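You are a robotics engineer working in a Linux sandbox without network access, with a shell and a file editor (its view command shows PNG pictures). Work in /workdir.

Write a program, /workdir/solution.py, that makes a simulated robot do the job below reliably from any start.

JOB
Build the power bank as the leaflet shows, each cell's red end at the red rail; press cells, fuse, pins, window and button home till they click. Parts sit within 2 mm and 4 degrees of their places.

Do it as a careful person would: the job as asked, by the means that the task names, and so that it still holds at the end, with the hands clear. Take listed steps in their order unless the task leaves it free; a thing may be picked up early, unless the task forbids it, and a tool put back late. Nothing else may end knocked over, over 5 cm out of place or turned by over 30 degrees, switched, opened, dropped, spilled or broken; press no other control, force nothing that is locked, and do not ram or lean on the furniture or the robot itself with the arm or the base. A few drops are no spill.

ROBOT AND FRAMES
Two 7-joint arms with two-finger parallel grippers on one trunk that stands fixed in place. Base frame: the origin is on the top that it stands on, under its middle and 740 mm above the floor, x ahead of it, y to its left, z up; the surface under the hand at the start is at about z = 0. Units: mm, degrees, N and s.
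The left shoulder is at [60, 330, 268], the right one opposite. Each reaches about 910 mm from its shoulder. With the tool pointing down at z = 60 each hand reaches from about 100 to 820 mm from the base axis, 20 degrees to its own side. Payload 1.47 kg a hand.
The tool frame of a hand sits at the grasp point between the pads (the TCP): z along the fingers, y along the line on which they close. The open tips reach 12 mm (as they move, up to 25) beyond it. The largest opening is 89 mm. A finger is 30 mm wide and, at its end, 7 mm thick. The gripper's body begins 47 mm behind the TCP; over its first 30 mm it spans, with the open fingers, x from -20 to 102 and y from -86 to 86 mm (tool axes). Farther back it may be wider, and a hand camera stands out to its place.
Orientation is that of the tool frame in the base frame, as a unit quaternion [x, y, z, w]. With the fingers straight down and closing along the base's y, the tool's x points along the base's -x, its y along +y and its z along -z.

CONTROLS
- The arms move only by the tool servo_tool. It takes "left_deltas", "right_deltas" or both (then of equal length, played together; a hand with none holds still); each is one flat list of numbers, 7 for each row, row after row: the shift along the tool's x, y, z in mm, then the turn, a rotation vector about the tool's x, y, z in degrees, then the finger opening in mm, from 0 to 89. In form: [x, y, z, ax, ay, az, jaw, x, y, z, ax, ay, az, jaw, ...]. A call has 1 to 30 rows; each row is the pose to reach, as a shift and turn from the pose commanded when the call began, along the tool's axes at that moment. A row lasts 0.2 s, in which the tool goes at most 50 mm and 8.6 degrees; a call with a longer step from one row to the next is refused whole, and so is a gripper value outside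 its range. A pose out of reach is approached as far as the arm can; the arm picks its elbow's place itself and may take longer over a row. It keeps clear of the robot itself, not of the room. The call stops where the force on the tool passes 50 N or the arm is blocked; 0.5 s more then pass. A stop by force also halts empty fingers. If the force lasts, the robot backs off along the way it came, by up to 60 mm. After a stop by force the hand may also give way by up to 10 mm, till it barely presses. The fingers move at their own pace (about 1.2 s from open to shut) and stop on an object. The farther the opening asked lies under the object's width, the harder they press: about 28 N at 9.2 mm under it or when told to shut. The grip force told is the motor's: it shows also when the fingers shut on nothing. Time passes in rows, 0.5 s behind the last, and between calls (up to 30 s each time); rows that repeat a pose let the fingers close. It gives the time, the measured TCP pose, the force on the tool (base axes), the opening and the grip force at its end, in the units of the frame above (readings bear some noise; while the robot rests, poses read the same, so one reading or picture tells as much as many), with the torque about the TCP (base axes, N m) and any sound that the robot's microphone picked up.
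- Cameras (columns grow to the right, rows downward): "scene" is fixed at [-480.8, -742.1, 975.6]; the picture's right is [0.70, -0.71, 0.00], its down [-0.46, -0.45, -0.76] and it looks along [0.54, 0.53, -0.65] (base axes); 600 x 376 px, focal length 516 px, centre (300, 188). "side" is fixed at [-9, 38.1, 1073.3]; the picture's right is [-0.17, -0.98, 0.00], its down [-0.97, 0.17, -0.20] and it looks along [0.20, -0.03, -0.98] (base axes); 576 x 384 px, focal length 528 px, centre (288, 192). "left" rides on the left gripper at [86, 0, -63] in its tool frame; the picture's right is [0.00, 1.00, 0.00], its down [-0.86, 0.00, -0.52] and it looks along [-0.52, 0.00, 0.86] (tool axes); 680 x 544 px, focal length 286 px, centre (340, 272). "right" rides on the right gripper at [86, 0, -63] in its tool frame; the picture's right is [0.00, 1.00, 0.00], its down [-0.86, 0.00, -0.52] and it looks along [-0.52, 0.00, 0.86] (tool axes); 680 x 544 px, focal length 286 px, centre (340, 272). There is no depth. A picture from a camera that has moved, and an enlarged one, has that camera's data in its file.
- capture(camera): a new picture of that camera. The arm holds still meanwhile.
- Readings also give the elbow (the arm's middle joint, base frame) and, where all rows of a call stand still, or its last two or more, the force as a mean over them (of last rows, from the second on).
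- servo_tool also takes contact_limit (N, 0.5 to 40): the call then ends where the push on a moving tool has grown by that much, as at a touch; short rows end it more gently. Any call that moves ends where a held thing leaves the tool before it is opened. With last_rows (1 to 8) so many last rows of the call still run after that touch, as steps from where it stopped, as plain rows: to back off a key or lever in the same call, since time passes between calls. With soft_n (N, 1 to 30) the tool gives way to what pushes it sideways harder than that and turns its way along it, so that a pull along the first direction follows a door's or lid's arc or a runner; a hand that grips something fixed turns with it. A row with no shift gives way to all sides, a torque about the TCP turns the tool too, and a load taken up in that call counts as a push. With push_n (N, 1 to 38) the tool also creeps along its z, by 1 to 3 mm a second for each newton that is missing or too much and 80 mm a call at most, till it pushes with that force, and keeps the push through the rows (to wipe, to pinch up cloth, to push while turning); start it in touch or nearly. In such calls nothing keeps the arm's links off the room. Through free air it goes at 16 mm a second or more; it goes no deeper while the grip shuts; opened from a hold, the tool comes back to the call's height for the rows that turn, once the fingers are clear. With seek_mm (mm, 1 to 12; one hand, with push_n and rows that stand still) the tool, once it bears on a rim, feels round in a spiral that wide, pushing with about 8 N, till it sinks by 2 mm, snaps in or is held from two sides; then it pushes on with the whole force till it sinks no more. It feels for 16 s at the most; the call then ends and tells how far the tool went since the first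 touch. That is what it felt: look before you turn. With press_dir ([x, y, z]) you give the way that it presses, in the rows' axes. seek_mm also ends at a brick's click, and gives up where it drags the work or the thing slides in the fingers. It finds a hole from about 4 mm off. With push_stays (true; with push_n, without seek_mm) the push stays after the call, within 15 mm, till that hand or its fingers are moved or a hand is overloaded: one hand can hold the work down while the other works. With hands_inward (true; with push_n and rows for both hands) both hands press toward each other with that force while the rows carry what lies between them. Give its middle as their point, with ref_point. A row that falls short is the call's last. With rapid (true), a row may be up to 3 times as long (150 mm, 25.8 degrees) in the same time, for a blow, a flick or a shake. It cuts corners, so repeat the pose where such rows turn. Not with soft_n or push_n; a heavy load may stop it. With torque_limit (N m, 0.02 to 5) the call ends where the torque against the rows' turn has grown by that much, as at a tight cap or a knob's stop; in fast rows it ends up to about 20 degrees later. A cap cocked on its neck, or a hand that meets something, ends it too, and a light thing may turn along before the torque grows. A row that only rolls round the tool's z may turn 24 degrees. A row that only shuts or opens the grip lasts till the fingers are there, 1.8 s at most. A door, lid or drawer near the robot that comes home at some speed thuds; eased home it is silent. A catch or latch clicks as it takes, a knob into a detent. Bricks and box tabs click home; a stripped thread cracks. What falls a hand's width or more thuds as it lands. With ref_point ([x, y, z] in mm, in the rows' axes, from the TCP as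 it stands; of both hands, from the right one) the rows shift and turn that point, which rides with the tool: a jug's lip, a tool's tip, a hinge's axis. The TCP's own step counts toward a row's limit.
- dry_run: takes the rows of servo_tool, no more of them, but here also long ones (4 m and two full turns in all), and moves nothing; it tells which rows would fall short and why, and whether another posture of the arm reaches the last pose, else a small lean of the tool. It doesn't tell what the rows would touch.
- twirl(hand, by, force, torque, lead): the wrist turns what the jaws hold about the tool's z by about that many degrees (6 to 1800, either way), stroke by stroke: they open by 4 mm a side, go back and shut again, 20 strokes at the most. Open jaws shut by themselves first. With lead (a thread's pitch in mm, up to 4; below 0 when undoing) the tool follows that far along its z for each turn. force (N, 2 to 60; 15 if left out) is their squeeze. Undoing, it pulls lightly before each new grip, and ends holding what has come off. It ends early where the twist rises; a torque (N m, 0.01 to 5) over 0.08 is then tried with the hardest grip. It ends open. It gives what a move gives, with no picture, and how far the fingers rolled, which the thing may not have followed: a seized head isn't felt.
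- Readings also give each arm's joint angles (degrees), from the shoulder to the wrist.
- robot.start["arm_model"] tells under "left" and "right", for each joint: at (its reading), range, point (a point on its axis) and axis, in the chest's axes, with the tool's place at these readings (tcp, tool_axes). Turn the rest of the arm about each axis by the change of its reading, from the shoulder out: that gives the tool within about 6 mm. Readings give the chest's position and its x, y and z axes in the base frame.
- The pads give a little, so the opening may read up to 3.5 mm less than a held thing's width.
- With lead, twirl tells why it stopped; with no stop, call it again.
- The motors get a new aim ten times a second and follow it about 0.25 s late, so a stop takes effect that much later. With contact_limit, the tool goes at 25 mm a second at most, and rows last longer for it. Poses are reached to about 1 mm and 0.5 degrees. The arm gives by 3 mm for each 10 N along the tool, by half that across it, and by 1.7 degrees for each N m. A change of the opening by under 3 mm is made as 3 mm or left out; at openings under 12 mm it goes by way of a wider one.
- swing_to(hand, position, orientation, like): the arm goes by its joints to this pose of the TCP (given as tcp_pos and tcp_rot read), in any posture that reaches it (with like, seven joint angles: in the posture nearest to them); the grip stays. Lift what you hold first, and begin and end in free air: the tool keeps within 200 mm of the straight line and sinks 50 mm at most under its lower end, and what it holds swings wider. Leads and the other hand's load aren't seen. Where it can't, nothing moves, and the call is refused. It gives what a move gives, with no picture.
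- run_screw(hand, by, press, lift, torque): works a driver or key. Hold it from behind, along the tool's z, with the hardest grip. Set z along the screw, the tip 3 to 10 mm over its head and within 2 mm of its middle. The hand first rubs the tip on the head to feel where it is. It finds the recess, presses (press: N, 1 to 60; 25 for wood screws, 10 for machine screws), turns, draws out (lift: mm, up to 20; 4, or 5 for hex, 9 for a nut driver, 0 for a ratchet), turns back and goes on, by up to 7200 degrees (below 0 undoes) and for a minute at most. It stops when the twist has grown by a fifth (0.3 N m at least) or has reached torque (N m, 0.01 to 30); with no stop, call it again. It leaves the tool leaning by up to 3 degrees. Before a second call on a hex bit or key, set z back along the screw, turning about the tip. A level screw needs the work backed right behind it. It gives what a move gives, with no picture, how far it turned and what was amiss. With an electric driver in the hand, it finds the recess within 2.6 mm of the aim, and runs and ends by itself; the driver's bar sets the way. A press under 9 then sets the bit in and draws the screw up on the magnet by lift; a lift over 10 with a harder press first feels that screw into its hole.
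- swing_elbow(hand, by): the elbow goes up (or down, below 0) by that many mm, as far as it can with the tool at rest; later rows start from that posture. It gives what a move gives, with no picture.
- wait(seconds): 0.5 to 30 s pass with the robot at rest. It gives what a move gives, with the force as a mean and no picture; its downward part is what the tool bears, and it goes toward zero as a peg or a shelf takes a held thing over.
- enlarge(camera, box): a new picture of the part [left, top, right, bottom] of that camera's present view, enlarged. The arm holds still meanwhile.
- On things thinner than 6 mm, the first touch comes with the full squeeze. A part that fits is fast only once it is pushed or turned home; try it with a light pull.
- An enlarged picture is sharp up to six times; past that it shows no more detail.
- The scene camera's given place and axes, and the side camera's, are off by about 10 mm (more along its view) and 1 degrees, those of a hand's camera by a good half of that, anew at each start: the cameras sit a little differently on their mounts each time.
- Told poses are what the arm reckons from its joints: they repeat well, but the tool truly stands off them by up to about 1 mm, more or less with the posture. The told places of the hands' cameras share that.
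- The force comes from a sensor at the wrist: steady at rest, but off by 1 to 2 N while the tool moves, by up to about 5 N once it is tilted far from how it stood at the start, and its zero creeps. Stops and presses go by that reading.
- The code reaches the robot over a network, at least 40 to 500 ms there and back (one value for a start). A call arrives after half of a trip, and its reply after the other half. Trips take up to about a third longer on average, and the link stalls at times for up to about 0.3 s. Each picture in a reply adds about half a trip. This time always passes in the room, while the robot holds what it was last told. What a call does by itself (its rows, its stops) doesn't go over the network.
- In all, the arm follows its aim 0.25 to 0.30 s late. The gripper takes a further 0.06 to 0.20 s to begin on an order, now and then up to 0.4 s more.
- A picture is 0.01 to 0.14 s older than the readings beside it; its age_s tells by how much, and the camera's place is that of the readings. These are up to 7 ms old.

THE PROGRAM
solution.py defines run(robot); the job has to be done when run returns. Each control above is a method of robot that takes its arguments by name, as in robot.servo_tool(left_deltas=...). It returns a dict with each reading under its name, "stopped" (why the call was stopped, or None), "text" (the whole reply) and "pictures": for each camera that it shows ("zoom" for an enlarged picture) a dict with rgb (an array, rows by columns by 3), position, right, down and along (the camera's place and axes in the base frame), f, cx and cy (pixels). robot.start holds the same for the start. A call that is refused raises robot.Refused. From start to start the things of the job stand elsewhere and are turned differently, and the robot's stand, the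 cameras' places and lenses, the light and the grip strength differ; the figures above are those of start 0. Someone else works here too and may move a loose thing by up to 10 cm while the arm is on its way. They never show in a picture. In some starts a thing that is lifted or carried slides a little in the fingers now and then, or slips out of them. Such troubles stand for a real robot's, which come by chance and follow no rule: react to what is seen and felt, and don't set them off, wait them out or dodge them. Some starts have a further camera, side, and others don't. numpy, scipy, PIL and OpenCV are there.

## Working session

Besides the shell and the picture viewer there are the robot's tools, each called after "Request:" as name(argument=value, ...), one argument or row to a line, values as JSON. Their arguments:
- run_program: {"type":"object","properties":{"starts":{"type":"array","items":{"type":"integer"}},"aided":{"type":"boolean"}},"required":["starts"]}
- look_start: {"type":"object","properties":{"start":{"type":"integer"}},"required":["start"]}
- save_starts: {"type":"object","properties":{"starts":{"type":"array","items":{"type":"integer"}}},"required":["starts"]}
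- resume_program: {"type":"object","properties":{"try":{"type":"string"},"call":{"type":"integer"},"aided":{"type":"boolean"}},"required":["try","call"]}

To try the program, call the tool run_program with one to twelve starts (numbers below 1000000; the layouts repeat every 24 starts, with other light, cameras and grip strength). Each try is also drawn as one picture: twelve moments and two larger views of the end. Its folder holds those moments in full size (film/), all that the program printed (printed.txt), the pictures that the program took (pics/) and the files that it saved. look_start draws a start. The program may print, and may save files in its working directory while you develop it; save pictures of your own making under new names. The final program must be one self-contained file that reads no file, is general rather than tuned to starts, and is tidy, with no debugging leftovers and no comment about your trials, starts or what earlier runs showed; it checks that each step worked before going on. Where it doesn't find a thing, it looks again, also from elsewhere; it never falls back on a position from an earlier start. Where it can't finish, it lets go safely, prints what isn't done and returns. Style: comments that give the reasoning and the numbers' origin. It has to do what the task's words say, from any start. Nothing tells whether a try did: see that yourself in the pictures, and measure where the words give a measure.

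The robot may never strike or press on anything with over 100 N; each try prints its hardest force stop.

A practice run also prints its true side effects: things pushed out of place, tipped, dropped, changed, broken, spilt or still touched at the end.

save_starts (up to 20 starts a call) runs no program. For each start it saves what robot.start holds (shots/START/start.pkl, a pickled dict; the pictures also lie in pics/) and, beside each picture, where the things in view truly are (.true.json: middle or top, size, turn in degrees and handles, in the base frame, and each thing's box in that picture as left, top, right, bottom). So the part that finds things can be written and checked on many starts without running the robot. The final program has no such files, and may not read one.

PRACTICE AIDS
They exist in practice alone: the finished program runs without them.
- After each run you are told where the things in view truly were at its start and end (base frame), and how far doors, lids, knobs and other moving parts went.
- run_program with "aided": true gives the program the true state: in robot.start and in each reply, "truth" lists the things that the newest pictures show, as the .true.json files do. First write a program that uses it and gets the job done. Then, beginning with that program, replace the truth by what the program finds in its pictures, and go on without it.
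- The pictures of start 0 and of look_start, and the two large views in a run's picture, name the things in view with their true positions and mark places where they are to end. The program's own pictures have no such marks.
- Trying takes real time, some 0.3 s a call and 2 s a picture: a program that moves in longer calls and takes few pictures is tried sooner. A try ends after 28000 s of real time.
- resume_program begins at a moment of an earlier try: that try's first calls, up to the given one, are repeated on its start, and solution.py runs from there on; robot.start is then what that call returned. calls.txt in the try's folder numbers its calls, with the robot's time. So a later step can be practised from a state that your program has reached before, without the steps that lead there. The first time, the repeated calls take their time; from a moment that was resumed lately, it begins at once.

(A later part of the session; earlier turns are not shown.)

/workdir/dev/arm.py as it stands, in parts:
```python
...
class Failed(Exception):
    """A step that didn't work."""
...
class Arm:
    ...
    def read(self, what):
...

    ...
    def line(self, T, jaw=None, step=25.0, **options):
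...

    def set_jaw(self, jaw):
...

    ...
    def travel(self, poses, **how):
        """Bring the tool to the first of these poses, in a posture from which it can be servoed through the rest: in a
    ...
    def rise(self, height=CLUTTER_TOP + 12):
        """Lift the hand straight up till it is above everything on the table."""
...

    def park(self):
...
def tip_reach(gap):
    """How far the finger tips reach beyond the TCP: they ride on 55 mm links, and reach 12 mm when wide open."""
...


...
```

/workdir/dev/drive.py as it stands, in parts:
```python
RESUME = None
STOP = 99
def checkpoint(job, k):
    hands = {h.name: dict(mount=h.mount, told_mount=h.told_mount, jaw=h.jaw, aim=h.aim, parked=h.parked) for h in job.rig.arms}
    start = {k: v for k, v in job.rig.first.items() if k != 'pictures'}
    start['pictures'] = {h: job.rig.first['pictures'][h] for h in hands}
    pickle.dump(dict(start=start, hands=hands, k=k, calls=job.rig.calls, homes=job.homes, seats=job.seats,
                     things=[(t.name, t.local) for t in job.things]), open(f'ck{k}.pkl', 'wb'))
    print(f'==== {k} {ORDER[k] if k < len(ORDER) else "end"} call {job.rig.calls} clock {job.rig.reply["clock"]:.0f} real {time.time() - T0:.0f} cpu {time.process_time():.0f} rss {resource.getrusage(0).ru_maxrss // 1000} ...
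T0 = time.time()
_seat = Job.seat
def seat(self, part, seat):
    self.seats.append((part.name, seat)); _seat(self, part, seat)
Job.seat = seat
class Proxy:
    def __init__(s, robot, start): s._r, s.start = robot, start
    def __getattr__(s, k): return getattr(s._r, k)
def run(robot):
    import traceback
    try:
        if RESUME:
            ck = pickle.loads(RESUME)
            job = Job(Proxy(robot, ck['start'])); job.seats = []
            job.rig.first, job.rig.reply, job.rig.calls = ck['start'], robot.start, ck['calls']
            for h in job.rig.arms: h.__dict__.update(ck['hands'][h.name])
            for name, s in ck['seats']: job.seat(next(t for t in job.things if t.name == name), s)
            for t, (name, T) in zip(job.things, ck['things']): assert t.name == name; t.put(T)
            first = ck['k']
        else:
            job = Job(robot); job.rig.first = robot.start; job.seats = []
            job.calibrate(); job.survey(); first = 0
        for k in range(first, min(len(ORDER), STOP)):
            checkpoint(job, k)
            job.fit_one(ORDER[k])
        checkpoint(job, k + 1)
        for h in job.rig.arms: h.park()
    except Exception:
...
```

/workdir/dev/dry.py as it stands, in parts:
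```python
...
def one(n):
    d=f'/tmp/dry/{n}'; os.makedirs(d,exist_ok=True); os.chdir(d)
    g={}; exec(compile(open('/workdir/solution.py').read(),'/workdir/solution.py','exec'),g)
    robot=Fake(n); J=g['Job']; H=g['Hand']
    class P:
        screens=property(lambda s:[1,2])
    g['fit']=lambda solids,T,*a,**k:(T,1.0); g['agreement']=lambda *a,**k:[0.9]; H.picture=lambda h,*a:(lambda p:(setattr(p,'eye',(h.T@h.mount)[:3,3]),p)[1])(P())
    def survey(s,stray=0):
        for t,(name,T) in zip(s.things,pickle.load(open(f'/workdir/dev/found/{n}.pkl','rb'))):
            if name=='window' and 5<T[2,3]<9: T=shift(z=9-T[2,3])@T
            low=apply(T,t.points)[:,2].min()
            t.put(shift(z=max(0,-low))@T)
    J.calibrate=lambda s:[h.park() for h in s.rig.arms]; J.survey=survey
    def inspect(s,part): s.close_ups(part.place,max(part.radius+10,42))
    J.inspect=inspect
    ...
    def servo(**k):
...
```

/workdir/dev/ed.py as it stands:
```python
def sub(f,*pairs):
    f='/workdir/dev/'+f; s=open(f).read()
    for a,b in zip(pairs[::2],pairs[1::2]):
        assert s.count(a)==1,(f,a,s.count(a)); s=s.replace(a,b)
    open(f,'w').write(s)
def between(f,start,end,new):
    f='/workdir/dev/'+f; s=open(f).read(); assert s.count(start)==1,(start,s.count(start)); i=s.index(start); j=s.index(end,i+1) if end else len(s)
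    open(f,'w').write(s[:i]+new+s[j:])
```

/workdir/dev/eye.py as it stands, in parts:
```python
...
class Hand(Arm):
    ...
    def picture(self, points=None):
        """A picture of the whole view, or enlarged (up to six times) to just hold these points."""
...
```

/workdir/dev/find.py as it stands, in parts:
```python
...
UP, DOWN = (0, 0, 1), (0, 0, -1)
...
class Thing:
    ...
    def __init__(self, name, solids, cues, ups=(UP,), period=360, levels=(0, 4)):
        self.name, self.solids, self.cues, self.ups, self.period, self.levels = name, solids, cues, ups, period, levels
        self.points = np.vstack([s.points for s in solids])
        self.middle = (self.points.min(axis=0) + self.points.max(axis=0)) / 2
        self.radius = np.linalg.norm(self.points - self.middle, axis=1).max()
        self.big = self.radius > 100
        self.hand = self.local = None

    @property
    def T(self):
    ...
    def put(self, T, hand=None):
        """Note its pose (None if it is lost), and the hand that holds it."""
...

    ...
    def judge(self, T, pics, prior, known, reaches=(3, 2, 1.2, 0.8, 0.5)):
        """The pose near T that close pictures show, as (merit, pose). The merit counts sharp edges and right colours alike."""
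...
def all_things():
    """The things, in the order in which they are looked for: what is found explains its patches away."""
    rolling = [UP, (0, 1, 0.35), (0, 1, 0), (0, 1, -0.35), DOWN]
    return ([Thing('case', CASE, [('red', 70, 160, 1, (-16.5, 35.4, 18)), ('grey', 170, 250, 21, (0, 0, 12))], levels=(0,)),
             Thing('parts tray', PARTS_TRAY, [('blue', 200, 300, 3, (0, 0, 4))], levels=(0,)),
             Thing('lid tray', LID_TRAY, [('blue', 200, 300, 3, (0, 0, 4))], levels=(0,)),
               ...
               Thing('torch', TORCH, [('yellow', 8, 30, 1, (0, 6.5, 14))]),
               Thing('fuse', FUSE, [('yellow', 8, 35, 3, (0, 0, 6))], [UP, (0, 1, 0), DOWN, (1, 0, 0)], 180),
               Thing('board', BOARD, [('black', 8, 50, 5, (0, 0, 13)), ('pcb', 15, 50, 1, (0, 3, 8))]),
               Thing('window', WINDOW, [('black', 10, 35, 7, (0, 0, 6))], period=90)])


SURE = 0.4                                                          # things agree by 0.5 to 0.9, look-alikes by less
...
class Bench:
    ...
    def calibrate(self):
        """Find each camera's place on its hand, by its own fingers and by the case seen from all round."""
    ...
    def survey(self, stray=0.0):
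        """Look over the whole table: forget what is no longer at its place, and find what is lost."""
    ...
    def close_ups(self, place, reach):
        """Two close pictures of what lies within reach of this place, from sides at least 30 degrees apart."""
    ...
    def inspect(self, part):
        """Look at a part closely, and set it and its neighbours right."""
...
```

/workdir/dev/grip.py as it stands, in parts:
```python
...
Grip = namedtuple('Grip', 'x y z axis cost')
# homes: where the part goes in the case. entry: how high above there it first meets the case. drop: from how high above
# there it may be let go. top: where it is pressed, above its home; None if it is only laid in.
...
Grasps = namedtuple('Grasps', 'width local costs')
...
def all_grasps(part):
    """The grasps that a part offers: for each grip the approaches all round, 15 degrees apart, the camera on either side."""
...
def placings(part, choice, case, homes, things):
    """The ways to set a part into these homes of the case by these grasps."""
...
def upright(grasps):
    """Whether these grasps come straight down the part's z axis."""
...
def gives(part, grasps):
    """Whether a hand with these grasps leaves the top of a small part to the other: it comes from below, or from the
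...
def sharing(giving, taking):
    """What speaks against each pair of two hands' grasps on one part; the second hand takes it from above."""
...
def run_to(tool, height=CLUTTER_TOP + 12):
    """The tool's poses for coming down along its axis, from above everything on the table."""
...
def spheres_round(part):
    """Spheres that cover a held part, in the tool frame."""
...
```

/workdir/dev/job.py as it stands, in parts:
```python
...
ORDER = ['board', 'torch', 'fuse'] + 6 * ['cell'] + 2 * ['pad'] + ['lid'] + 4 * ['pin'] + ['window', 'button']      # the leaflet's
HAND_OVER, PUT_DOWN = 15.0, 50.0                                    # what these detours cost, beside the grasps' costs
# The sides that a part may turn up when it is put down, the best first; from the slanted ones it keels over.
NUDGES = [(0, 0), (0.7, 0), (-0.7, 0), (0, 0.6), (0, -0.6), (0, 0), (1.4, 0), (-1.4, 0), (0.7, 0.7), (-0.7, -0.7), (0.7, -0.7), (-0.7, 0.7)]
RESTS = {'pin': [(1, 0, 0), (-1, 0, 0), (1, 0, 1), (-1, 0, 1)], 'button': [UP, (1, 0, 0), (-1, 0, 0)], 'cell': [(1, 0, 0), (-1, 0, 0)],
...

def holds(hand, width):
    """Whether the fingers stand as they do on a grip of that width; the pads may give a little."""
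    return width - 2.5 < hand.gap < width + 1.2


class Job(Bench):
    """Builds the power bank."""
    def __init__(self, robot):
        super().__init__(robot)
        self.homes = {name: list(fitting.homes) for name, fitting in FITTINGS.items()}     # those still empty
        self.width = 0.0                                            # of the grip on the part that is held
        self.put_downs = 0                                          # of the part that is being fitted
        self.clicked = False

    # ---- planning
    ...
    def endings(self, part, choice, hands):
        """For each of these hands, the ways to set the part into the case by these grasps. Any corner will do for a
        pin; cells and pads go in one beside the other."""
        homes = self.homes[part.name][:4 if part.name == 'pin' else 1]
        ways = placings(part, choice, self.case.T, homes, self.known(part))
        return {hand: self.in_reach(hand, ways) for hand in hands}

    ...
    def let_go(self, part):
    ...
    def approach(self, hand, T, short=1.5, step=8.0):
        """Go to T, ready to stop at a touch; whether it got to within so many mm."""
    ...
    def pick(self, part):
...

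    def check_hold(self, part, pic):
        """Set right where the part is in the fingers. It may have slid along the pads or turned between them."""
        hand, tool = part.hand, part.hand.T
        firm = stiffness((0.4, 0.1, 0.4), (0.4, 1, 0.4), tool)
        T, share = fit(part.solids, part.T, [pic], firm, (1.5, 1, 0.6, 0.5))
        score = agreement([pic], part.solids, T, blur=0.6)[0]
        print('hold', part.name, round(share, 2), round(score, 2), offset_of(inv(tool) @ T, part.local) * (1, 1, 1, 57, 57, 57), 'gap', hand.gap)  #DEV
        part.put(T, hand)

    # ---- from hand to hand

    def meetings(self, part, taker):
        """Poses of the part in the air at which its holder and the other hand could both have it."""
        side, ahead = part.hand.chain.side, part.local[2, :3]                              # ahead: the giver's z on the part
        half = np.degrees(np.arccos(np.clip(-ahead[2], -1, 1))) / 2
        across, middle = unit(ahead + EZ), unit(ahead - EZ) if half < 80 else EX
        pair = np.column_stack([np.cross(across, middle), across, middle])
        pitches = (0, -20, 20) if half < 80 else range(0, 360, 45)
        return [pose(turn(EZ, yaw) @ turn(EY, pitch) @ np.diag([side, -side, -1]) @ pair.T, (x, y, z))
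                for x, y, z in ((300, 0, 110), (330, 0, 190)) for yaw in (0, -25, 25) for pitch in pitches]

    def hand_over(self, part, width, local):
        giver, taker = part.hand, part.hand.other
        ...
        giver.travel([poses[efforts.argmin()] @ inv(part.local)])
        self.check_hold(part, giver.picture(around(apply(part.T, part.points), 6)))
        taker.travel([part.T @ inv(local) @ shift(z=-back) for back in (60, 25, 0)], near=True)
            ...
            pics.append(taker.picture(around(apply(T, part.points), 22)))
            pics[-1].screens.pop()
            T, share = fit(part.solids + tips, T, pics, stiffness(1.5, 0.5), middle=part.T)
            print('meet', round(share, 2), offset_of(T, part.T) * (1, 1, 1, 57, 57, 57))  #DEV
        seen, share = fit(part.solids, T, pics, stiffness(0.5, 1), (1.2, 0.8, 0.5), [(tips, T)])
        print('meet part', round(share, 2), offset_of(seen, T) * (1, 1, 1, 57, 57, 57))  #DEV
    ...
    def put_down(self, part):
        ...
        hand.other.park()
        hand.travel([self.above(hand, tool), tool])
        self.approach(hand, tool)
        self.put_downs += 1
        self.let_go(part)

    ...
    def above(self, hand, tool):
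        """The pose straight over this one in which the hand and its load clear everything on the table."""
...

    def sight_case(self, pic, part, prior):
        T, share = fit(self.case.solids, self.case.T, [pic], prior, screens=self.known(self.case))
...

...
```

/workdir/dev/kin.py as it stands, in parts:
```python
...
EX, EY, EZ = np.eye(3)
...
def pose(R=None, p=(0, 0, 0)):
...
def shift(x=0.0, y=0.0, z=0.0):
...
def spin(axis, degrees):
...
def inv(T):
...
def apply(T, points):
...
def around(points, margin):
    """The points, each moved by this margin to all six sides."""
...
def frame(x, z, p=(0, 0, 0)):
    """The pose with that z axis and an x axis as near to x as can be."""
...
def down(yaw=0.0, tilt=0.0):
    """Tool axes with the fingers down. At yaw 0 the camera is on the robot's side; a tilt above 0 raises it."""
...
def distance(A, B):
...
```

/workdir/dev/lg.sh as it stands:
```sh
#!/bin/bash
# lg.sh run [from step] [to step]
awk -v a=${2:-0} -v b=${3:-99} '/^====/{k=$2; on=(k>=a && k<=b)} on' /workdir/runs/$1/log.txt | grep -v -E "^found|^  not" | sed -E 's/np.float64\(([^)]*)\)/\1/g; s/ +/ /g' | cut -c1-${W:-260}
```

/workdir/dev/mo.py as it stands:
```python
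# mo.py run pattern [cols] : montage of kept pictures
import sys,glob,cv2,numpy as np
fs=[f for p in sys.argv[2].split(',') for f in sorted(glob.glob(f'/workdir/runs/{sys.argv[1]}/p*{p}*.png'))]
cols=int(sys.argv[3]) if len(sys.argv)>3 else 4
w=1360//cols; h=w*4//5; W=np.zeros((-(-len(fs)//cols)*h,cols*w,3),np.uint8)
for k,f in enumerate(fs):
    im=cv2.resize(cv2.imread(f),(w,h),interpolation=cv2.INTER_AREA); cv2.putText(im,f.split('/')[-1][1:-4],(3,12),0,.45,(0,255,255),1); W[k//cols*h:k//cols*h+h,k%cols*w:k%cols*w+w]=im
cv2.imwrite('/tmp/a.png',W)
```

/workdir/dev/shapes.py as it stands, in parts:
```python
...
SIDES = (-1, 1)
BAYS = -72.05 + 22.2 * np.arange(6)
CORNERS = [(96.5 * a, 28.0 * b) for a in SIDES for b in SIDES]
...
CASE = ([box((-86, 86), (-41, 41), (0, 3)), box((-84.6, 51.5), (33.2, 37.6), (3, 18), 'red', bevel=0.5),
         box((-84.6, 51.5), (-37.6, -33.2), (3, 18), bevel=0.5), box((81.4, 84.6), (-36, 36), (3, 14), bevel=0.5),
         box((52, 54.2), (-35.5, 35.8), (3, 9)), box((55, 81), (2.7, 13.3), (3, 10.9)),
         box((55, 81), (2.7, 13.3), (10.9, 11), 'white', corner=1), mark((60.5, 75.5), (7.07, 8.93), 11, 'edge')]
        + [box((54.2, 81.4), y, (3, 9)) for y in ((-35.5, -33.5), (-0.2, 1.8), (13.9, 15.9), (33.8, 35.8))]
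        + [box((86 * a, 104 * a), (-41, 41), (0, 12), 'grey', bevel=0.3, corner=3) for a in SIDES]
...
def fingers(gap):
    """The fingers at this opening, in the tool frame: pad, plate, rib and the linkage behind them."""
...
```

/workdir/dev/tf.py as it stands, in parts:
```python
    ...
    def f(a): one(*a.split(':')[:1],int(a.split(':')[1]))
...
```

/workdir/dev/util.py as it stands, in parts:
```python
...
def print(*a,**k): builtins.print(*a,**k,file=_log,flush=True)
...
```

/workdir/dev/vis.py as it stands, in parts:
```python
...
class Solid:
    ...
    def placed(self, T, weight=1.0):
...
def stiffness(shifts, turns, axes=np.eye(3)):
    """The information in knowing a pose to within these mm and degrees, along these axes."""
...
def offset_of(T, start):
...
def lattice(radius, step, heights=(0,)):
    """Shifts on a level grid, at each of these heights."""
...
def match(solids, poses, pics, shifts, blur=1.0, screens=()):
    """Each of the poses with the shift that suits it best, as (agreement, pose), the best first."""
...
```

```bash
cd /workdir/dev; W=130 ./lg.sh 025_start9 2 2 | grep -v "^approach" | head -42; python3 mo.py 025_start9 look_fuse,pick_fuse,set_fuse 4; python3 -c "
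import cv2
a=cv2.imread('/tmp/a.png'); cv2.imwrite('/tmp/a.png',a[:544])"
```

```text
==== 2 fuse call 128 clock 211 real 139 cpu 48 rss 262
settle fuse 2 [0.87, 0.87, 0.78, 0.78, 0.78]
inspect fuse 0.87 [247.66 145.67 14.55] [248.51 145.58 15.66] tilt 0.0
plan [(20.7, 'left', 5.2, 2), (17.6, 'left', 5.2, 10), (21.6, 'left', 5.2, 2), (17.7, 'left', 5.2, 10), (17.9, 'left', 5.2, 10)] p
hover fuse 0.94 [-0.44 0.06 -0.18 0. -0.02 -0.28] local [ 3. 0. 31.48] lean 0.0
closed #143 240.4 left [247.7, 142.6, 44.2] F [0.0, -0.1, 0.2] gap 5.2 24.9 
proceed install 7.1
hold fuse 0.81 0.46 [-0.04 0.26 0.1 0.01 0.15 0.05] gap 5.2
case 0.9 0.84 [ 0.06 -0.4 0.03 -0.02 0.04 0.01]
hold fuse 0.98 0.67 [ 0.05 -0.09 0.02 0.04 -0.04 -0.01] gap 5.2
case 0.88 0.76 [ 0.02 0.25 0.04 0. -0.01 -0.01]
set fuse nudge (0, 0) drop 3.0 over [ 1. -0.13 5.82]
set fuse nudge (0.7, 0) drop 3.0 over [-0.63 0.41 5.94]
set fuse nudge (-0.7, 0) drop 3.0 over [ 0.83 -0.1 5.65]
set fuse nudge (0, 0.6) drop 3.0 over [0.74 1.02 5.72]
set fuse nudge (0, -0.6) drop 3.0 over [0.3 0.3 5.72]
set fuse nudge (0, 0) drop 3.0 over [0.53 0.47 5.45]
set fuse nudge (1.4, 0) drop 3.0 over [-0.18 0.1 5.64]
set fuse nudge (-1.4, 0) drop 3.0 over [2.34 0.21 6.42]
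set fuse nudge (0.7, 0.7) drop 3.0 over [-0.18 0.4 6.04]
set fuse nudge (-0.7, -0.7) drop 3.0 over [1.54 0.11 6.12]
set fuse nudge (0.7, -0.7) drop 3.0 over [ 0.62 -0.2 5.34]
set fuse nudge (-0.7, 0.7) drop 3.0 over [1.6 0.77 5.83]
FAILED the fuse does not go in
proceed install 4.6
hold fuse 0.89 0.5 [-0.11 -0.03 -0.02 0.03 0.14 -0.01] gap 5.2
case 0.9 0.85 [ 1. -0.74 -0.35 0.02 0.04 0.2 ]
hold fuse 0.86 0.69 [ 0.03 -0.07 0. -0.03 -0.05 -0.03] gap 5.2
case 0.88 0.74 [-0.02 0.07 0.24 -0.01 0. -0. ]
set fuse nudge (0, 0) drop 3.0 over [0.59 0.32 5.25]
set fuse nudge (0.7, 0) drop 3.0 over [0.02 0.29 5.77]
set fuse nudge (-0.7, 0) drop 3.0 over [1.04 0.03 6.15]
set fuse nudge (0, 0.6) drop 3.0 over [0.39 0.39 5.85]
set fuse nudge (0, -0.6) drop 3.0 over [ 0.41 -0.69 5.77]
set fuse nudge (0, 0) drop 3.0 over [1.18 0.3 6.45]
set fuse nudge (1.4, 0) drop 3.0 over [-0.24 -0.47 5.27]
set fuse nudge (-1.4, 0) drop 3.0 over [2.09 0.5 6.55]
set fuse nudge (0.7, 0.7) drop 3.0 over [-0.36 0.33 5.55]
set fuse nudge (-0.7, -0.7) drop 3.0 over [ 0.96 -0.22 5.57]
set fuse nudge (0.7, -0.7) drop 3.0 over [ 0.43 -0.86 5.24]
set fuse nudge (-0.7, 0.7) drop 3.0 over [1.44 0.44 6.15]
FAILED the fuse does not go in
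```

View /tmp/a.png

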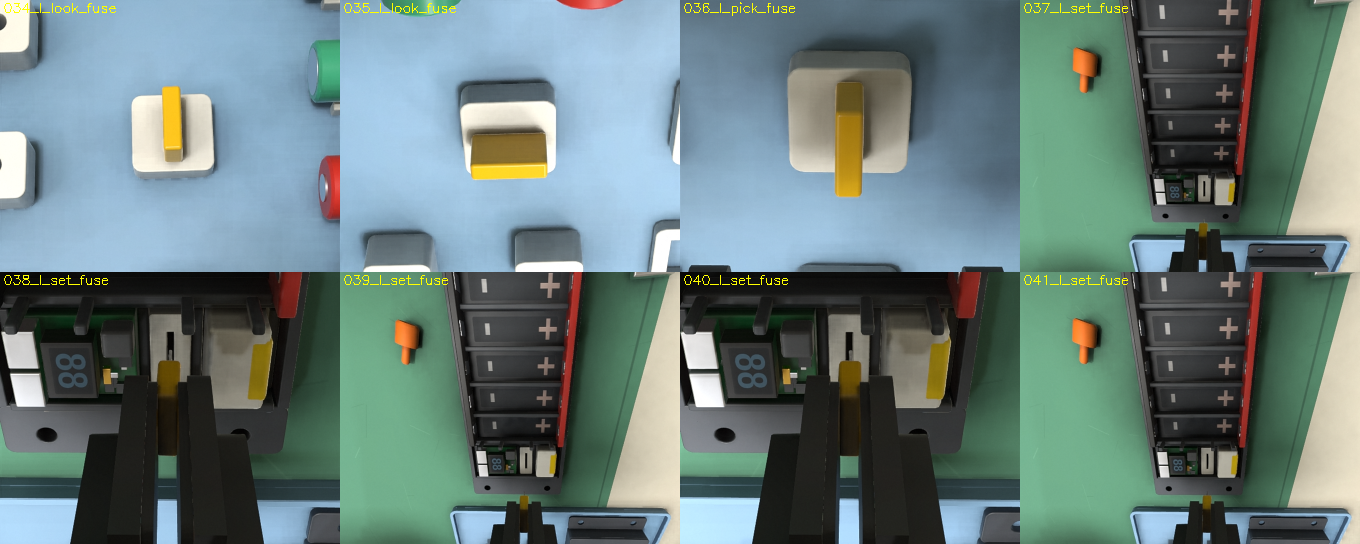

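```bash
cd /workdir/dev; export OMP_NUM_THREADS=1 OPENBLAS_NUM_THREADS=1; timeout 560 python3 tf.py 015:2 016:{1,3,4,5,6,7,8,9,10,11,12} 017:{0,13,14,15,16} 019:{17,18,19} 2>&1 | cut -c1-220
```

```text
1: cas 80; par 50; lid 67/35; lid 80; pad 86; cel 63/45; pin 86/41; but 80/55; tor 74/43; fus 95; boa 58/36; win 0/61 MISSING;  26
2: cas 71; par 45; lid 56/39; lid 77; pad 84/51; cel 62/30; pin 85/42; but 69; tor 80/38; fus 91; boa 57/31; win 74/37;  27
3: cas 80; par 54; lid 64/42; lid 79/45; pad 88; cel 53/38; pin 92/38; but 90/48; tor 82/37; fus 95; boa 59/37; win 0/69 MISSING;  32
4: cas 67/32; par 45; lid 59; lid 68; pad 57/31; cel 61/31; pin 82/60; but 83; tor 86/38; fus 70; boa 62/31; win 49/55;  35
5: cas 69; par 52; lid 61/37; lid 83; pad 90; cel 62/33; pin 88/38; but 93/42; tor 95/72; fus 80; boa 70/37; win 67/45;  34
6: cas 81; par 50/38; lid 62/35; lid 72; pad 90; cel 52 e3; pin 60/37; but 59; tor 85/46; fus 93; boa 67; win 51/38;  37
7: cas 68; par 44; lid 62/36; lid 49; pad 89; cel 66; pin 89/63; but 79/34; tor 88/45; fus 77; boa 59/40; win 69/30;  31
8: cas 74; par 50/32; lid 67/32; lid 68; pad 88; cel 69; pin 91/51; but 95; tor 88/37; fus 77; boa 56/34; win 72/32;  32
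9: cas 84; par 45; lid 68/37; lid 66; pad 84/34; cel 68/59; pin 89/36; but 83/73; tor 84/63; fus 68; boa 56/30; win 83/32;  38
10: cas 67; par 55; lid 59/33; lid 47/37; pad 72; cel 66; pin 90/42; but 86/44; tor 87/41; fus 67; boa 60/37; win 80/34;  30
12: cas 81; par 47; lid 54/34; lid 60; pad 72; cel 71; pin 91/35; but 84; tor 87/42; fus 87; boa 67/34; win 69/36;  31
11: cas 80; par 44; lid 63/38; lid 83; pad 85; cel 73/35; pin 87/43; but 74/67; tor 82/43; fus 96; boa 67/41; win 85/34;  36
0: cas 64; par 56; lid 55/37; lid 46; pad 87; cel 57; pin 67/46 e3; but 86; tor 81/50; fus 91; boa 57; win 41/33;  25
13: cas 73; par 44; lid 62/42; lid 76; pad 89; cel 42 e5; pin 85/45; but 89/45; tor 82/36; fus 91; boa 67/34; win 49/45;  34
14: cas 78; par 52; lid 58/36; lid 74/45; pad 90; cel 52; pin 91/52; but 68; tor 84/40; fus 90; boa 63; win 58/38;  29
15: cas 78; par 36; lid 67/37; lid 70/41; pad 78/50; cel 68; pin 84/43; but 84/69; tor 82/71; fus 83; boa 60/30; win 0/77 MISSING;  41
16: cas 78; par 45; lid 64/38; lid 72/41; pad 79; cel 60; pin 89/62; but 79; tor 84/47 e3; fus 84; boa 60/36; win 0/71 MISSING;  29
17: cas 86; par 57; lid 58/39; lid 74/34; pad 85; cel 75/34; pin 91/45 e3; but 81/50; tor 85/45; fus 74 e4; boa 60/31; win 83/45;  38
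18: cas 67; par 42; lid 54/37; lid 49; pad 75; cel 46/32; pin 80/43; but 78; tor 92/42; fus 80; boa 48/35; win 0/64 MISSING;  35
19: cas 81; par 51; lid 62/34; lid 80; pad 89; cel 75; pin 90/51; but 88; tor 82/53; fus 93; boa 57/34; win 67/54;  32
```

```bash
cd /workdir/dev; python3 - <<'E'
from ed import *
sub('find.py',"""[UP, (0, 1, 0), DOWN, (1, 0, 0)], 180),""","""[UP, (0, 1, 0), DOWN, (1, 0, 0)], 180, (0, 4, 5.6)),""",
"""(0, 0, 6))], period=90)])""","""(0, 0, 6))], period=90, levels=(0, 4, 6))])""")
between('grip.py',"# homes: where the part goes","ASIDE =",'''# homes: where the part goes in the case. The heights count from there: at entry it first meets the case, under sunk it
# is surely on its way in, and from drop it may be let go. force: how hard it is pushed while it is held.
# top: the height of the face on which it is pressed till it clicks; None if it is only laid in.
Fitting = namedtuple('Fitting', 'grips homes entry sunk drop force top')
FITTINGS = {
    'board': Fitting([Grip((-12, 12), (-16, 16), (3, 14.5), 1, 0), Grip((-13, 13), (-15, 15), (0, 8.5), 0, 0)],
                     [shift(67.9, -16.85, 3)], 11, 5.2, 3.5, 3, None),
    'torch': Fitting([Grip((-9, 9), (-8, 8), (2, 14.5), 1, 0), Grip((-13, 13), (-7, 6), (0.5, 14.5), 0, 2)],
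                     [shift(67.9, 24.9, 3)], 11, 5.2, 3.5, 3, None),
    'fuse': Fitting([Grip((-9, 9), (-2.6, 2.6), (0, 12.1), 1, 0), Grip((-9.4, 9.4), (-2.6, 2.6), (0, 12.1), 0, 0)],
                    [shift(68, 8, 11)], 6.5, 4.5, 3, 15, 12.15),
    'cell': Fitting([Grip((-8.5, 8.5), (-4, 4), (-32.5, 32.5), 2, 0), Grip((0, 0), (-9, 9), (-14, 14), 1, 0)],
                    [frame(EX, EY, (x, 0, 12)) for x in BAYS], 15, 11, 13, 0, 9),
    'pad': Fitting([Grip((-14, 14), (-6, 6), (0, 5), 1, 0)], [shift(-16.55, 20 * a, 21) for a in SIDES], 4, 2.5, 1.5, 0, None),
    'lid': Fitting([Grip((-30, 7), (-6.5, 6.5), (18, 27), 1, 0)], [shift(0, 0, 12)], 13, 1.5, 0, 4, None),
    'pin': Fitting([Grip((0, 0), (-6.8, 6.8), (0, 12.5), 1, 0), Grip((0, 0), (-2.5, 2.5), (-11.5, 0), 1, 2),
                    Grip((-2, 2), (-1, 1), (-12, 13.05), 2, 8)], [shift(x, y, 15.5) for x, y in CORNERS], 12, 7, 4, 11, 13.05),
    'window': Fitting([Grip((-11, 11), (-11.9, 11.9), (0, 6), 1, 0), Grip((-11.9, 11.9), (-11, 11), (0, 6), 0, 0)],
                      [shift(68, -17.8, 30)], 3, 2, 0, 19, 6.3),
    'button': Fitting([Grip((0, 0), (-7.4, 7.4), (0, 7.5), 1, 0), Grip((0, 0), (-2.95, 2.95), (-5, 0), 1, 2),
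                       Grip((-2, 2), (-1, 1), (-5, 7.9), 2, 8)], [shift(67.9, 18.05, 30)], 5, 3.3, 1, 11, 7.9)}
''')
sub('job.py',"""        self.homes = {name: list(fitting.homes) for name, fitting in FITTINGS.items()}     # those still empty
""","""        self.seats = {}                                             # the parts that are in, and their poses in the case
""","""        self.clicked = False
""","","""        homes = self.homes[part.name][:4 if part.name == 'pin' else 1]
        ways = placings(part, choice, self.case.T, homes, self.known(part))
""","""        taken = [seat for other, seat in self.seats.items() if other.name == part.name]
        homes = [home for home in FITTINGS[part.name].homes if all(distance(home, seat) > 1 for seat in taken)]
        ways = placings(part, choice, self.case.T, homes[:4 if part.name == 'pin' else 1], self.known(part))
""","""def holds(hand, width):""","""class Slid(Failed):
    \"\"\"The part has moved in the fingers, so that the plan for it is void.\"\"\"


def holds(hand, width):""",
"""            pics[-1].screens.pop()
""","""            pics[-1].screens.pop()
            if len(pics) == 1:
                T = match(part.solids + tips, [T], pics, lattice(8, 1.6) @ pics[0].T[:3, :3].T, 1.5)[0][1]
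""",
"""        hand.travel([self.above(hand, tool), tool])
        self.approach(hand, tool)
""","""        hand.travel([self.above(hand, tool), tool])
        self.check_hold(part, hand.picture(around(apply(part.T, part.points), 12)))
        self.approach(hand, tool)
""","giver.picture(around(apply(part.T, part.points), 6))","giver.picture(around(apply(part.T, part.points), 12))")
between('job.py',"    def check_hold(self, part, pic):","    # ---- from hand to hand",'''    def check_hold(self, part, pic):
        """Set right where the part is in the fingers. It may have slid along the pads or turned between them."""
        hand, tool = part.hand, part.hand.T
        if not holds(hand, self.width):
            raise Failed(f'the {part.name} has slipped out')

        def judged(T, mm, degrees):
            return part.judge(T, [pic], stiffness((mm, 0.1, mm), (0.4, degrees, 0.4), tool), (), (1.5, 1, 0.6, 0.5))

        merit, T = judged(part.T, 0.4, 1)
        pivot = tool @ shift(z=tip_reach(self.width) - 5)
        poses = [pivot @ spin(EY, a) @ inv(pivot) @ part.T for a in np.linspace(-1, 1, 13) * min(30, 900 / part.radius)]
        slides = lattice(10, 1) @ tool[:3, [0, 2, 1]].T
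        other, slid = max((judged(T, 1.5, 4) for _, T in match(part.solids, poses, [pic], slides, 0.8)[:4]), key=lambda f: f[0])
        print('hold', part.name, round(merit, 2), (offset_of(inv(tool) @ T, part.local) * (1, 1, 1, 57, 57, 57))[::2 if 0 else 1][[0, 2, 4]], 'or', round(other, 2), (offset_of(inv(tool) @ slid, part.local) * (1, 1, 1, 57, 57, 57))[[0, 2, 4]], 'gap', hand.gap, pic.name[:4])  #DEV
        if other > merit + 0.12:
            part.put(slid, hand)
            hand.load = spheres_round(part)
            raise Slid(f'the {part.name} has slid in the fingers')
        part.put(T, hand)

''')
between('job.py',"    def sight_case(self, pic, part, prior):",None,'''    def sight_case(self, pic, near=False):
        """Set the case's pose right by this picture. It is light, and every push shifts it by some mm. A near picture
        shows too little of it to tell more than a fine shift."""
        case, known = self.case, self.known(self.case)
        if near:
            merit, T = case.judge(case.T, [pic], stiffness((0.6, 0.6, 0.3), 0.05), known)
        else:
            poses = [case.T @ spin(EZ, a) for a in (0, -2, 2)]
            starts = case.T, match(case.solids, poses, [pic], lattice(9, 1.5), 1.5, known)[0][1]
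            merit, T = max((case.judge(T, [pic], stiffness((3, 3, 0.8), (0.15, 0.15, 2)), known) for T in starts), key=lambda f: f[0])
        print('case', 'near' * near, round(merit, 2), (offset_of(T, case.T) * (1, 1, 1, 57, 57, 57))[[0, 1, 2, 5]], pic.name[:4])  #DEV
        if merit < (0.3 if near else SURE):
            raise Failed('the case is not where it was')
        case.put(T)

    def bear_down(self, hand, goal, force):
        """Lower the hand to the goal, or till a part clicks or pushes back with that force, and ease off there.
        The arm gives sideways under a load, so each step takes back how far it has slid and yields to the drag."""
        clicks, idle = self.rig.clicks, hand.read('force')
        self.approach(hand, goal, step=2.5)
        for _ in range(24 if force else 0):
            push, missing = hand.read('force') - idle, (goal - hand.T)[:3, 3]
            print('   push', -missing, push)  #DEV
            if self.rig.clicks > clicks or push[2] > force or missing[2] > -0.7:
                break
            dx, dy, _ = 0.7 * missing + 0.1 * push
            hand.servo([shift(dx, dy, -1.5) @ hand.aim], bearing=True)
        deepest = hand.T
        for _ in range(5):
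            push = hand.read('force') - idle
            if push[2] < 3:
                break
            hand.servo([shift(*push * (0.15, 0.15, 0.4)) @ hand.aim], bearing=True)        # the arm's own give
            print('   ease', (hand.T - deepest)[:3, 3], (hand.aim - hand.T)[:3, 3], hand.read('force') - idle)  #DEV
        hand.aim = hand.T
        return deepest

    def install(self, part, seat, drop):
        """Carry the part over its home, look at both in one picture, and set it in."""
        hand, fitting = part.hand, FITTINGS[part.name]
        TAG[0] = 'set_' + part.name  #DEV

        def tool(height):
            return self.case.T @ shift(z=height) @ seat @ inv(part.local)

        hand.other.park()
        high = self.above(hand, tool(0))
        aside = self.case.T[:3, 1] * 95 * np.sign(self.case.T[:3, 1] @ (1, hand.chain.side, 0)) * (part.name == 'lid')    # it would hide the case
        hand.travel([shift(*aside) @ high, high, tool(drop)])
        pic = hand.picture(around(np.vstack([apply(t.T, t.points) for t in (self.case, part)]), 8))
        self.check_hold(part, pic)
        self.sight_case(pic)
        hand.line(self.above(hand, tool(0)))
        clicks = self.rig.clicks
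        for nudge in NUDGES:
            if not self.approach(hand, tool(fitting.entry + 6)):
                raise Failed(f'the {part.name} met something over the case')
            pic = hand.picture(around(apply(part.T, part.points), 22))
            self.check_hold(part, pic)
            if part.name != 'lid':
                self.sight_case(pic, near=True)
            aside = shift(*self.case.T[:3, :2] @ nudge)
            hand.line(aside @ tool(fitting.entry + 2.5))
            deepest = self.bear_down(hand, aside @ tool(drop if drop else -1), fitting.force)
            over = (inv(self.case.T) @ deepest @ part.local - seat)[:3, 3]
            print('set', part.name, 'nudge', nudge, 'drop', round(drop, 1), 'over', over)  #DEV
            if self.rig.clicks > clicks or over[2] < max(drop + 1.2, fitting.sunk):
                break
            hand.line(shift(z=fitting.entry + 5 - over[2]) @ hand.aim)
        else:
            raise Failed(f'the {part.name} does not go in')
        self.let_go(part)
        self.finish(part, seat, hand, self.rig.clicks > clicks)

    def press(self, part, seat, hand):
        """Press the part with the shut finger tips, which stand side by side along the case. Returns the hand that did."""
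        x, y, z = seat[:3, 3]
        outward = 2 * np.sign(x) * (part.name == 'pin')             # the lid's side is higher than the pin
        top = (x + outward, y, z + FITTINGS[part.name].top + tip_reach(0))
        runs = [run_to(self.case.T @ pose(down(yaw), top)) for yaw in (90, -90)]
        efforts = np.array([self.efforts(h, runs) for h in (hand, hand.other)]) + [[0], [20]]
        hand, (high, tool) = (hand, hand.other)[efforts.argmin() // 2], runs[efforts.argmin() % 2]
        hand.other.park()
        hand.set_jaw(0)
        hand.travel([high, tool])
        hand.line(shift(z=FITTINGS[part.name].entry + 5) @ tool)
        self.bear_down(hand, shift(z=-2.5) @ tool, 32)
        hand.line(shift(z=8) @ hand.aim, step=8)
        hand.rise()
        return hand

    def at_home(self, part, seat, pics, height=0.0):
        """How well the pictures show the part at its seat, or up to that high over it."""
        known = self.known(part)
        starts = [self.case.T @ shift(z=z) @ seat for z in np.arange(0, height + 1, 2)]
        merit, T = max((part.judge(T, pics, stiffness(0.5, 1.5), known, (1.5, 1, 0.6, 0.5)) for T in starts), key=lambda f: f[0])
        print('home', part.name, round(merit, 2), offset_of(inv(self.case.T) @ T, seat) * (1, 1, 1, 57, 57, 57), pics[-1].name[:4])  #DEV
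        return merit

    def review(self, part, seat, hand, height=0.0):
        """Look whether a part that was let go is at its seat: from where the hand is and, if in doubt, from two sides."""
        TAG[0] = 'ver_' + part.name  #DEV
        part.put(self.case.T @ seat)
        hand.set_jaw(89)
        pic = hand.picture(around(apply(self.case.T, self.case.points), 8))
        if part.name != 'lid':                                      # it hides the case
            self.sight_case(pic)
        if self.at_home(part, seat, [pic], height) < GOOD and self.at_home(part, seat, self.close_ups(part.place, part.radius + 20), height) < GOOD - 0.1:
            raise Failed(f'the {part.name} is not at its place')

    def finish(self, part, seat, hand, clicked):
        """See that the part sits right, and press it till it clicks if it is of that kind."""
        fitting = FITTINGS[part.name]
        for _ in range(3):
            if clicked or not fitting.top:
                break
            self.review(part, seat, hand, fitting.sunk)
            clicks = self.rig.clicks
            hand = self.press(part, seat, hand)
            clicked = self.rig.clicks > clicks
        if fitting.top and not clicked:
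            raise Failed(f'the {part.name} does not click')
        self.review(part, seat, hand)
        self.seat(part, seat)

    def seat(self, part, seat):
        """Count the part as a piece of the case or, with no seat, as a loose thing again."""
        if seat is None:
            part.put(self.case.T @ self.seats.pop(part))
            self.things.append(part)
        else:
            self.seats[part] = seat
            self.things.remove(part)
        self.case.solids = CASE + [s.placed(T, 1.0 if p.name == 'lid' else 0.3) for p, T in self.seats.items() for s in p.solids]

    def audit(self):
        """Before the lid hides them: see that the parts that only lie in the case are still at their places."""
        TAG[0] = 'audit'  #DEV
        pics = self.close_ups(self.case.place, 90)
        self.sight_case(pics[-1])
        for part, seat in list(self.seats.items()):
            if not FITTINGS[part.name].top:
                self.seat(part, None)
                if self.at_home(part, seat, pics) < GOOD and self.at_home(part, seat, self.close_ups(part.place, part.radius + 20)) < GOOD - 0.1:
                    raise Failed(f'the {part.name} has left its place')
                self.seat(part, seat)

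    # ---- the whole job

    def proceed(self, part):
        """With the part in a hand: set it in, or else hand it over, or else put it down to take it anew."""
        hand, held = part.hand, Grasps(self.width, part.local[None], np.zeros(1))
        options = [(PUT_DOWN * (1 + self.put_downs), self.put_down, ())]
        options += [(end.costs[0], self.install, (end.home, end.drops[0])) for end in self.endings(part, [held], [hand])[hand]]
        if gives(part, held):
            for end in self.endings(part, [g for g in all_grasps(part) if upright(g)], [hand.other])[hand.other]:
                costs = HAND_OVER + end.costs + end.grasps.costs + sharing(held, end.grasps)[0]
                options.append((costs.min(), self.hand_over, (end.grasps.width, end.grasps.local[costs.argmin()])))
        cost, step, arguments = min(options, key=lambda option: option[0])
        print('proceed', step.__name__, round(cost, 1))  #DEV
        step(part, *arguments)

    def missing(self):
        """The names of the parts that aren't in yet, in their order."""
        names = list(ORDER)
        for part in self.seats:
            names.remove(part.name)
        return names

    def advance(self):
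        """Do the next thing that brings a part nearer to its home."""
        part = next((thing for thing in self.things if thing.hand), None)
        if self.case.local is None:
            raise Failed('the case is not to be seen')
        if part is None:
            name = self.missing()[0]
            if name == 'lid':
                self.audit()
            seen = [thing for thing in self.things if thing.name == name and thing.local is not None]
            if not seen:
                raise Failed(f'no {name} is to be seen')
            part = min(seen, key=lambda thing: thing.tries)
            part.tries += 1
            self.inspect(part)
            self.pick(part)
        self.proceed(part)

    def recover(self, failures):
        """Lift the hands clear and find out anew where everything is."""
        for thing in self.things:
            if thing.hand and not holds(thing.hand, self.width):
                thing.hand.load = []
                thing.put(None)
        for hand in self.rig.arms:
            hand.rise()
        self.survey(min(20 * failures, 50))

    def fit_next(self):
        """Bring one more part to its home, whatever it takes."""
        self.put_downs, failures, count = 0, 0, len(self.seats)
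        for _ in range(30):
            try:
                self.advance()
            except Slid as failure:
                print('SLID', failure)  #DEV
            except Failed as failure:
                print('FAILED', failure)  #DEV
                failures += 1
                if failures > 6:
                    raise
                self.recover(failures - 1)
            if len(self.seats) > count:
                return
        raise Failed('no headway')

    def build(self):
        self.calibrate()
        self.survey()
        while self.missing():
            self.fit_next()


def run(robot):
    job = Job(robot)
    job.build()
''')
sub('job.py',"NUDGES = [(0, 0), (0.7, 0), (-0.7, 0), (0, 0.6), (0, -0.6), (0, 0), (1.4, 0), (-1.4, 0), (0.7, 0.7), (-0.7, -0.7), (0.7, -0.7), (-0.7, 0.7)]",
"NUDGES = [(0, 0), (0, 0), (0.7, 0), (-0.7, 0), (0, 0.7), (0, -0.7), (1.2, 0), (-1.2, 0)]\nGOOD = 0.6")
sub('find.py',"""        self.hand = self.local = None
""","""        self.hand = self.local = None
        self.tries = 0                                              # how often a hand has set out for it
""")
open('drive.py','w').write('''RESUME = None
STOP = 99
def checkpoint(job):
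    k = len(job.seats)
    hands = {h.name: dict(mount=h.mount, told_mount=h.told_mount, jaw=h.jaw, aim=h.aim, parked=h.parked) for h in job.rig.arms}
    start = {k: v for k, v in job.rig.first.items() if k != 'pictures'}
    start['pictures'] = {h: job.rig.first['pictures'][h] for h in hands}
    pickle.dump(dict(start=start, hands=hands, k=k, calls=job.rig.calls, seats=[(p.name, s) for p, s in job.seats.items()],
                     things=[(t.name, t.local) for t in job.things]), open(f'ck{k}.pkl', 'wb'))
    print(f'==== {k} {(job.missing() + ["end"])[0]} call {job.rig.calls} clock {job.rig.reply["clock"]:.0f} real {time.time() - T0:.0f} cpu {time.process_time():.0f} rss {resource.getrusage(0).ru_maxrss // 1000}')
T0 = time.time()
class Proxy:
    def __init__(s, robot, start): s._r, s.start = robot, start
    def __getattr__(s, k): return getattr(s._r, k)
def run(robot):
    import traceback
    try:
        if RESUME:
            ck = pickle.loads(RESUME)
            job = Job(Proxy(robot, ck['start']))
            job.rig.first, job.rig.reply, job.rig.calls = ck['start'], robot.start, ck['calls']
            for h in job.rig.arms: h.__dict__.update(ck['hands'][h.name])
            for name, s in ck['seats']: job.seat(next(t for t in job.things if t.name == name), s)
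            rest = list(job.things)
            for name, T in ck['things']: t = next(t for t in rest if t.name == name); rest.remove(t); t.put(T)
        else:
            job = Job(robot); job.rig.first = robot.start
            job.calibrate(); job.survey()
        while job.missing() and len(job.seats) < STOP:
            checkpoint(job)
            job.fit_next()
        checkpoint(job)
        for h in job.rig.arms: h.park()
    except Exception:
        print(traceback.format_exc()); builtins.print(traceback.format_exc()[-200:])
''')
sub('dry.py',"""    g['fit']=lambda""","""    J.check_hold=J.sight_case=lambda *a,**k:None; J.at_home=lambda *a:1; P.name='p000'
    g['fit']=lambda""","""            if name=='window' and 5<T[2,3]<9: T=shift(z=9-T[2,3])@T
""","","""        for t,(name,T) in zip(s.things,pickle""","""        if s.seats or s.case.local is not None: return
        for t,(name,T) in zip(s.things,pickle""")
E
python3 mk.py; export OMP_NUM_THREADS=1 OPENBLAS_NUM_THREADS=1; timeout 560 python3 tf.py 016:{1,3,4} 017:{0,13,15,16} 019:18 2>&1 | cut -c1-220
```

```text
1: cas 80; par 50; lid 67/35; lid 80; pad 86; cel 63/45; pin 86/41; but 80/55; tor 74/43; fus 95; boa 58/36; win 0/62 MISSING;  27
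3: cas 80; par 54; lid 64/42; lid 79/45; pad 88; cel 53/38; pin 92/38; but 90/48; tor 82/37; fus 95; boa 59/37; win 0/69 MISSING;  34
0: cas 64; par 56; lid 55/37; lid 46; pad 87; cel 57; pin 67/46 e3; but 86; tor 81/50; fus 91; boa 57; win 43/43;  27
4: cas 67/32; par 45; lid 59; lid 68; pad 57/31; cel 61/31; pin 82/60; but 83; tor 86/38; fus 70; boa 62/31; win 49/51;  37
13: cas 73; par 44; lid 62/42; lid 76; pad 89; cel 42 e5; pin 85/45; but 89/45; tor 82/36; fus 91; boa 67/34; win 50/45;  39
15: cas 78; par 36; lid 67/37; lid 70/41; pad 78/50; cel 68; pin 84/43; but 84/69; tor 82/71; fus 81; boa 60/30; win 77/44;  42
16: cas 78; par 45; lid 64/38; lid 72/41; pad 79; cel 60; pin 89/62; but 79; tor 84/47 e3; fus 84; boa 60/36; win 70/31;  30
18: cas 67; par 42; lid 54/37; lid 49; pad 75; cel 46/32; pin 80/43; but 78; tor 92/42; fus 83; boa 48/35; win 64/34;  35
```

Request:
run_program(
  starts=[9,3],
)

```text
start 9: the program ran to its end; ended at 1747 s after 1210 calls; force stops 0; side effects: none; picture: runs/026_start9/film.png
truly, at the start (base frame, mm): power bank case middle [213.0, -70.0, 13.0], turned -90.0 degrees; socket board middle [233.0, 195.0, 12.0], turned -174.0 degrees; torch module middle [221.0, 352.0, 8.0], turned 180.0 degrees; cell pad middle [228.0, -312.0, 14.0], turned -90.0 degrees; cell pad middle [183.0, -312.0, 14.0], turned -90.0 degrees; power bank lid middle [310.0, -312.0, 18.0], turned -90.0 degrees; flat fuse middle [248.0, 145.0, 15.0], turned -88.0 degrees; round cell middle [320.0, 272.0, 14.0], turned -88.0 degrees; round cell middle [304.0, 365.0, 9.0], turned -78.0 degrees; round cell middle [322.0, 200.0, 14.0], turned -88.0 degrees; round cell middle [323.0, 164.0, 14.0], turned -88.0 degrees; round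 cell middle [324.0, 128.0, 14.0], turned 92.0 degrees; round cell middle [325.0, 92.0, 14.0], turned -88.0 degrees; corner pin middle [172.0, 235.0, 11.0], turned -25.0 degrees; corner pin middle [340.0, 243.0, 11.0], turned -161.0 degrees; corner pin middle [133.0, 225.0, 7.0], turned -4.0 degrees
truly, at the end (base frame, mm): power bank case middle [211.0, -52.0, 13.0], turned -91.0 degrees; socket board middle [193.0, -120.0, 11.0], turned -91.0 degrees; torch module middle [235.0, -120.0, 11.0], turned -91.0 degrees; cell pad middle [191.0, -35.0, 24.0], turned 89.0 degrees; cell pad middle [231.0, -36.0, 25.0], turned 89.0 degrees; power bank lid middle [211.0, -51.0, 26.0], turned -91.0 degrees; flat fuse middle [218.0, -120.0, 14.0], turned -91.0 degrees; round cell middle [211.0, -91.0, 13.0], turned -91.0 degrees; round cell middle [212.0, 20.0, 13.0], turned -91.0 degrees; round cell middle [211.0, -24.0, 12.0], turned -91.0 degrees; round cell middle [211.0, -69.0, 12.0], turned -91.0 degrees; round cell middle [211.0, -46.0, 12.0], turned -90.0 degrees; round cell middle [212.0, -2.0, 12.0], turned -91.0 degrees; corner pin middle [184.0, 45.0, 16.0], turned -79.0 degrees; corner pin middle [240.0, 44.0, 16.0], turned -80.0 degrees; corner pin middle [182.0, -148.0, 16.0], turned 76.0 degrees

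start 3: the program ran to its end; ended at 2040 s after 1412 calls; force stops 0; side effects: none; picture: runs/026_start3/film.png
truly, at the start (base frame, mm): power bank case middle [192.0, -67.0, 13.0], turned -105.0 degrees; socket board middle [238.0, 256.0, 12.0], turned 39.0 degrees; torch module middle [178.0, 352.0, 8.0], turned 17.0 degrees; cell pad middle [228.0, -312.0, 14.0], turned -90.0 degrees; cell pad middle [183.0, -312.0, 14.0], turned -90.0 degrees; power bank lid middle [310.0, -312.0, 18.0], turned -90.0 degrees; flat fuse middle [291.0, -34.0, 3.0], turned -92.0 degrees; round cell middle [387.0, 363.0, 9.0], turned -37.0 degrees; round cell middle [275.0, 398.0, 9.0], turned 4.0 degrees; round cell middle [313.0, 203.0, 14.0], turned -90.0 degrees; round cell middle [313.0, 167.0, 14.0], turned -90.0 degrees; round cell middle [313.0, 131.0, 14.0], turned 90.0 degrees; round cell middle [313.0, 95.0, 14.0], turned -90.0 degrees; corner pin middle [227.0, 318.0, 7.0], turned 89.0 degrees; corner pin middle [359.0, 245.0, 11.0], turned 173.0 degrees; corner pin middle [150.0, 297.0, 11.0], turned -52.0 degrees
truly, at the end (base frame, mm): power bank case middle [192.0, -63.0, 13.0], turned -104.0 degrees; socket board middle [159.0, -126.0, 11.0], turned -104.0 degrees; torch module middle [200.0, -136.0, 11.0], turned -104.0 degrees; cell pad middle [215.0, -53.0, 24.0], turned 76.0 degrees; cell pad middle [176.0, -45.0, 24.0], turned -104.0 degrees; power bank lid middle [192.0, -64.0, 26.0], turned -104.0 degrees; flat fuse middle [183.0, -132.0, 14.0], turned -104.0 degrees; round cell middle [209.0, 6.0, 13.0], turned -104.0 degrees; round cell middle [182.0, -101.0, 13.0], turned -104.0 degrees; round cell middle [193.0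, -58.0, 13.0], turned -104.0 degrees; round cell middle [188.0, -80.0, 12.0], turned -104.0 degrees; round cell middle [198.0, -37.0, 13.0], turned -104.0 degrees; round cell middle [203.0, -15.0, 13.0], turned -104.0 degrees; corner pin middle [242.0, 24.0, 17.0], turned -162.0 degrees; corner pin middle [196.0, -164.0, 15.0], turned 88.0 degrees; corner pin middle [149.0, 297.0, 11.0], turned -56.0 degrees
                           ~~~~~~~~~~~~~~~~^^^^^^
  File "solution.py", line 1583, in choose_pick
    raise Failed(f'no hand can get at the {part.name}')
<run_path>.Failed: no hand can get at the pin
```

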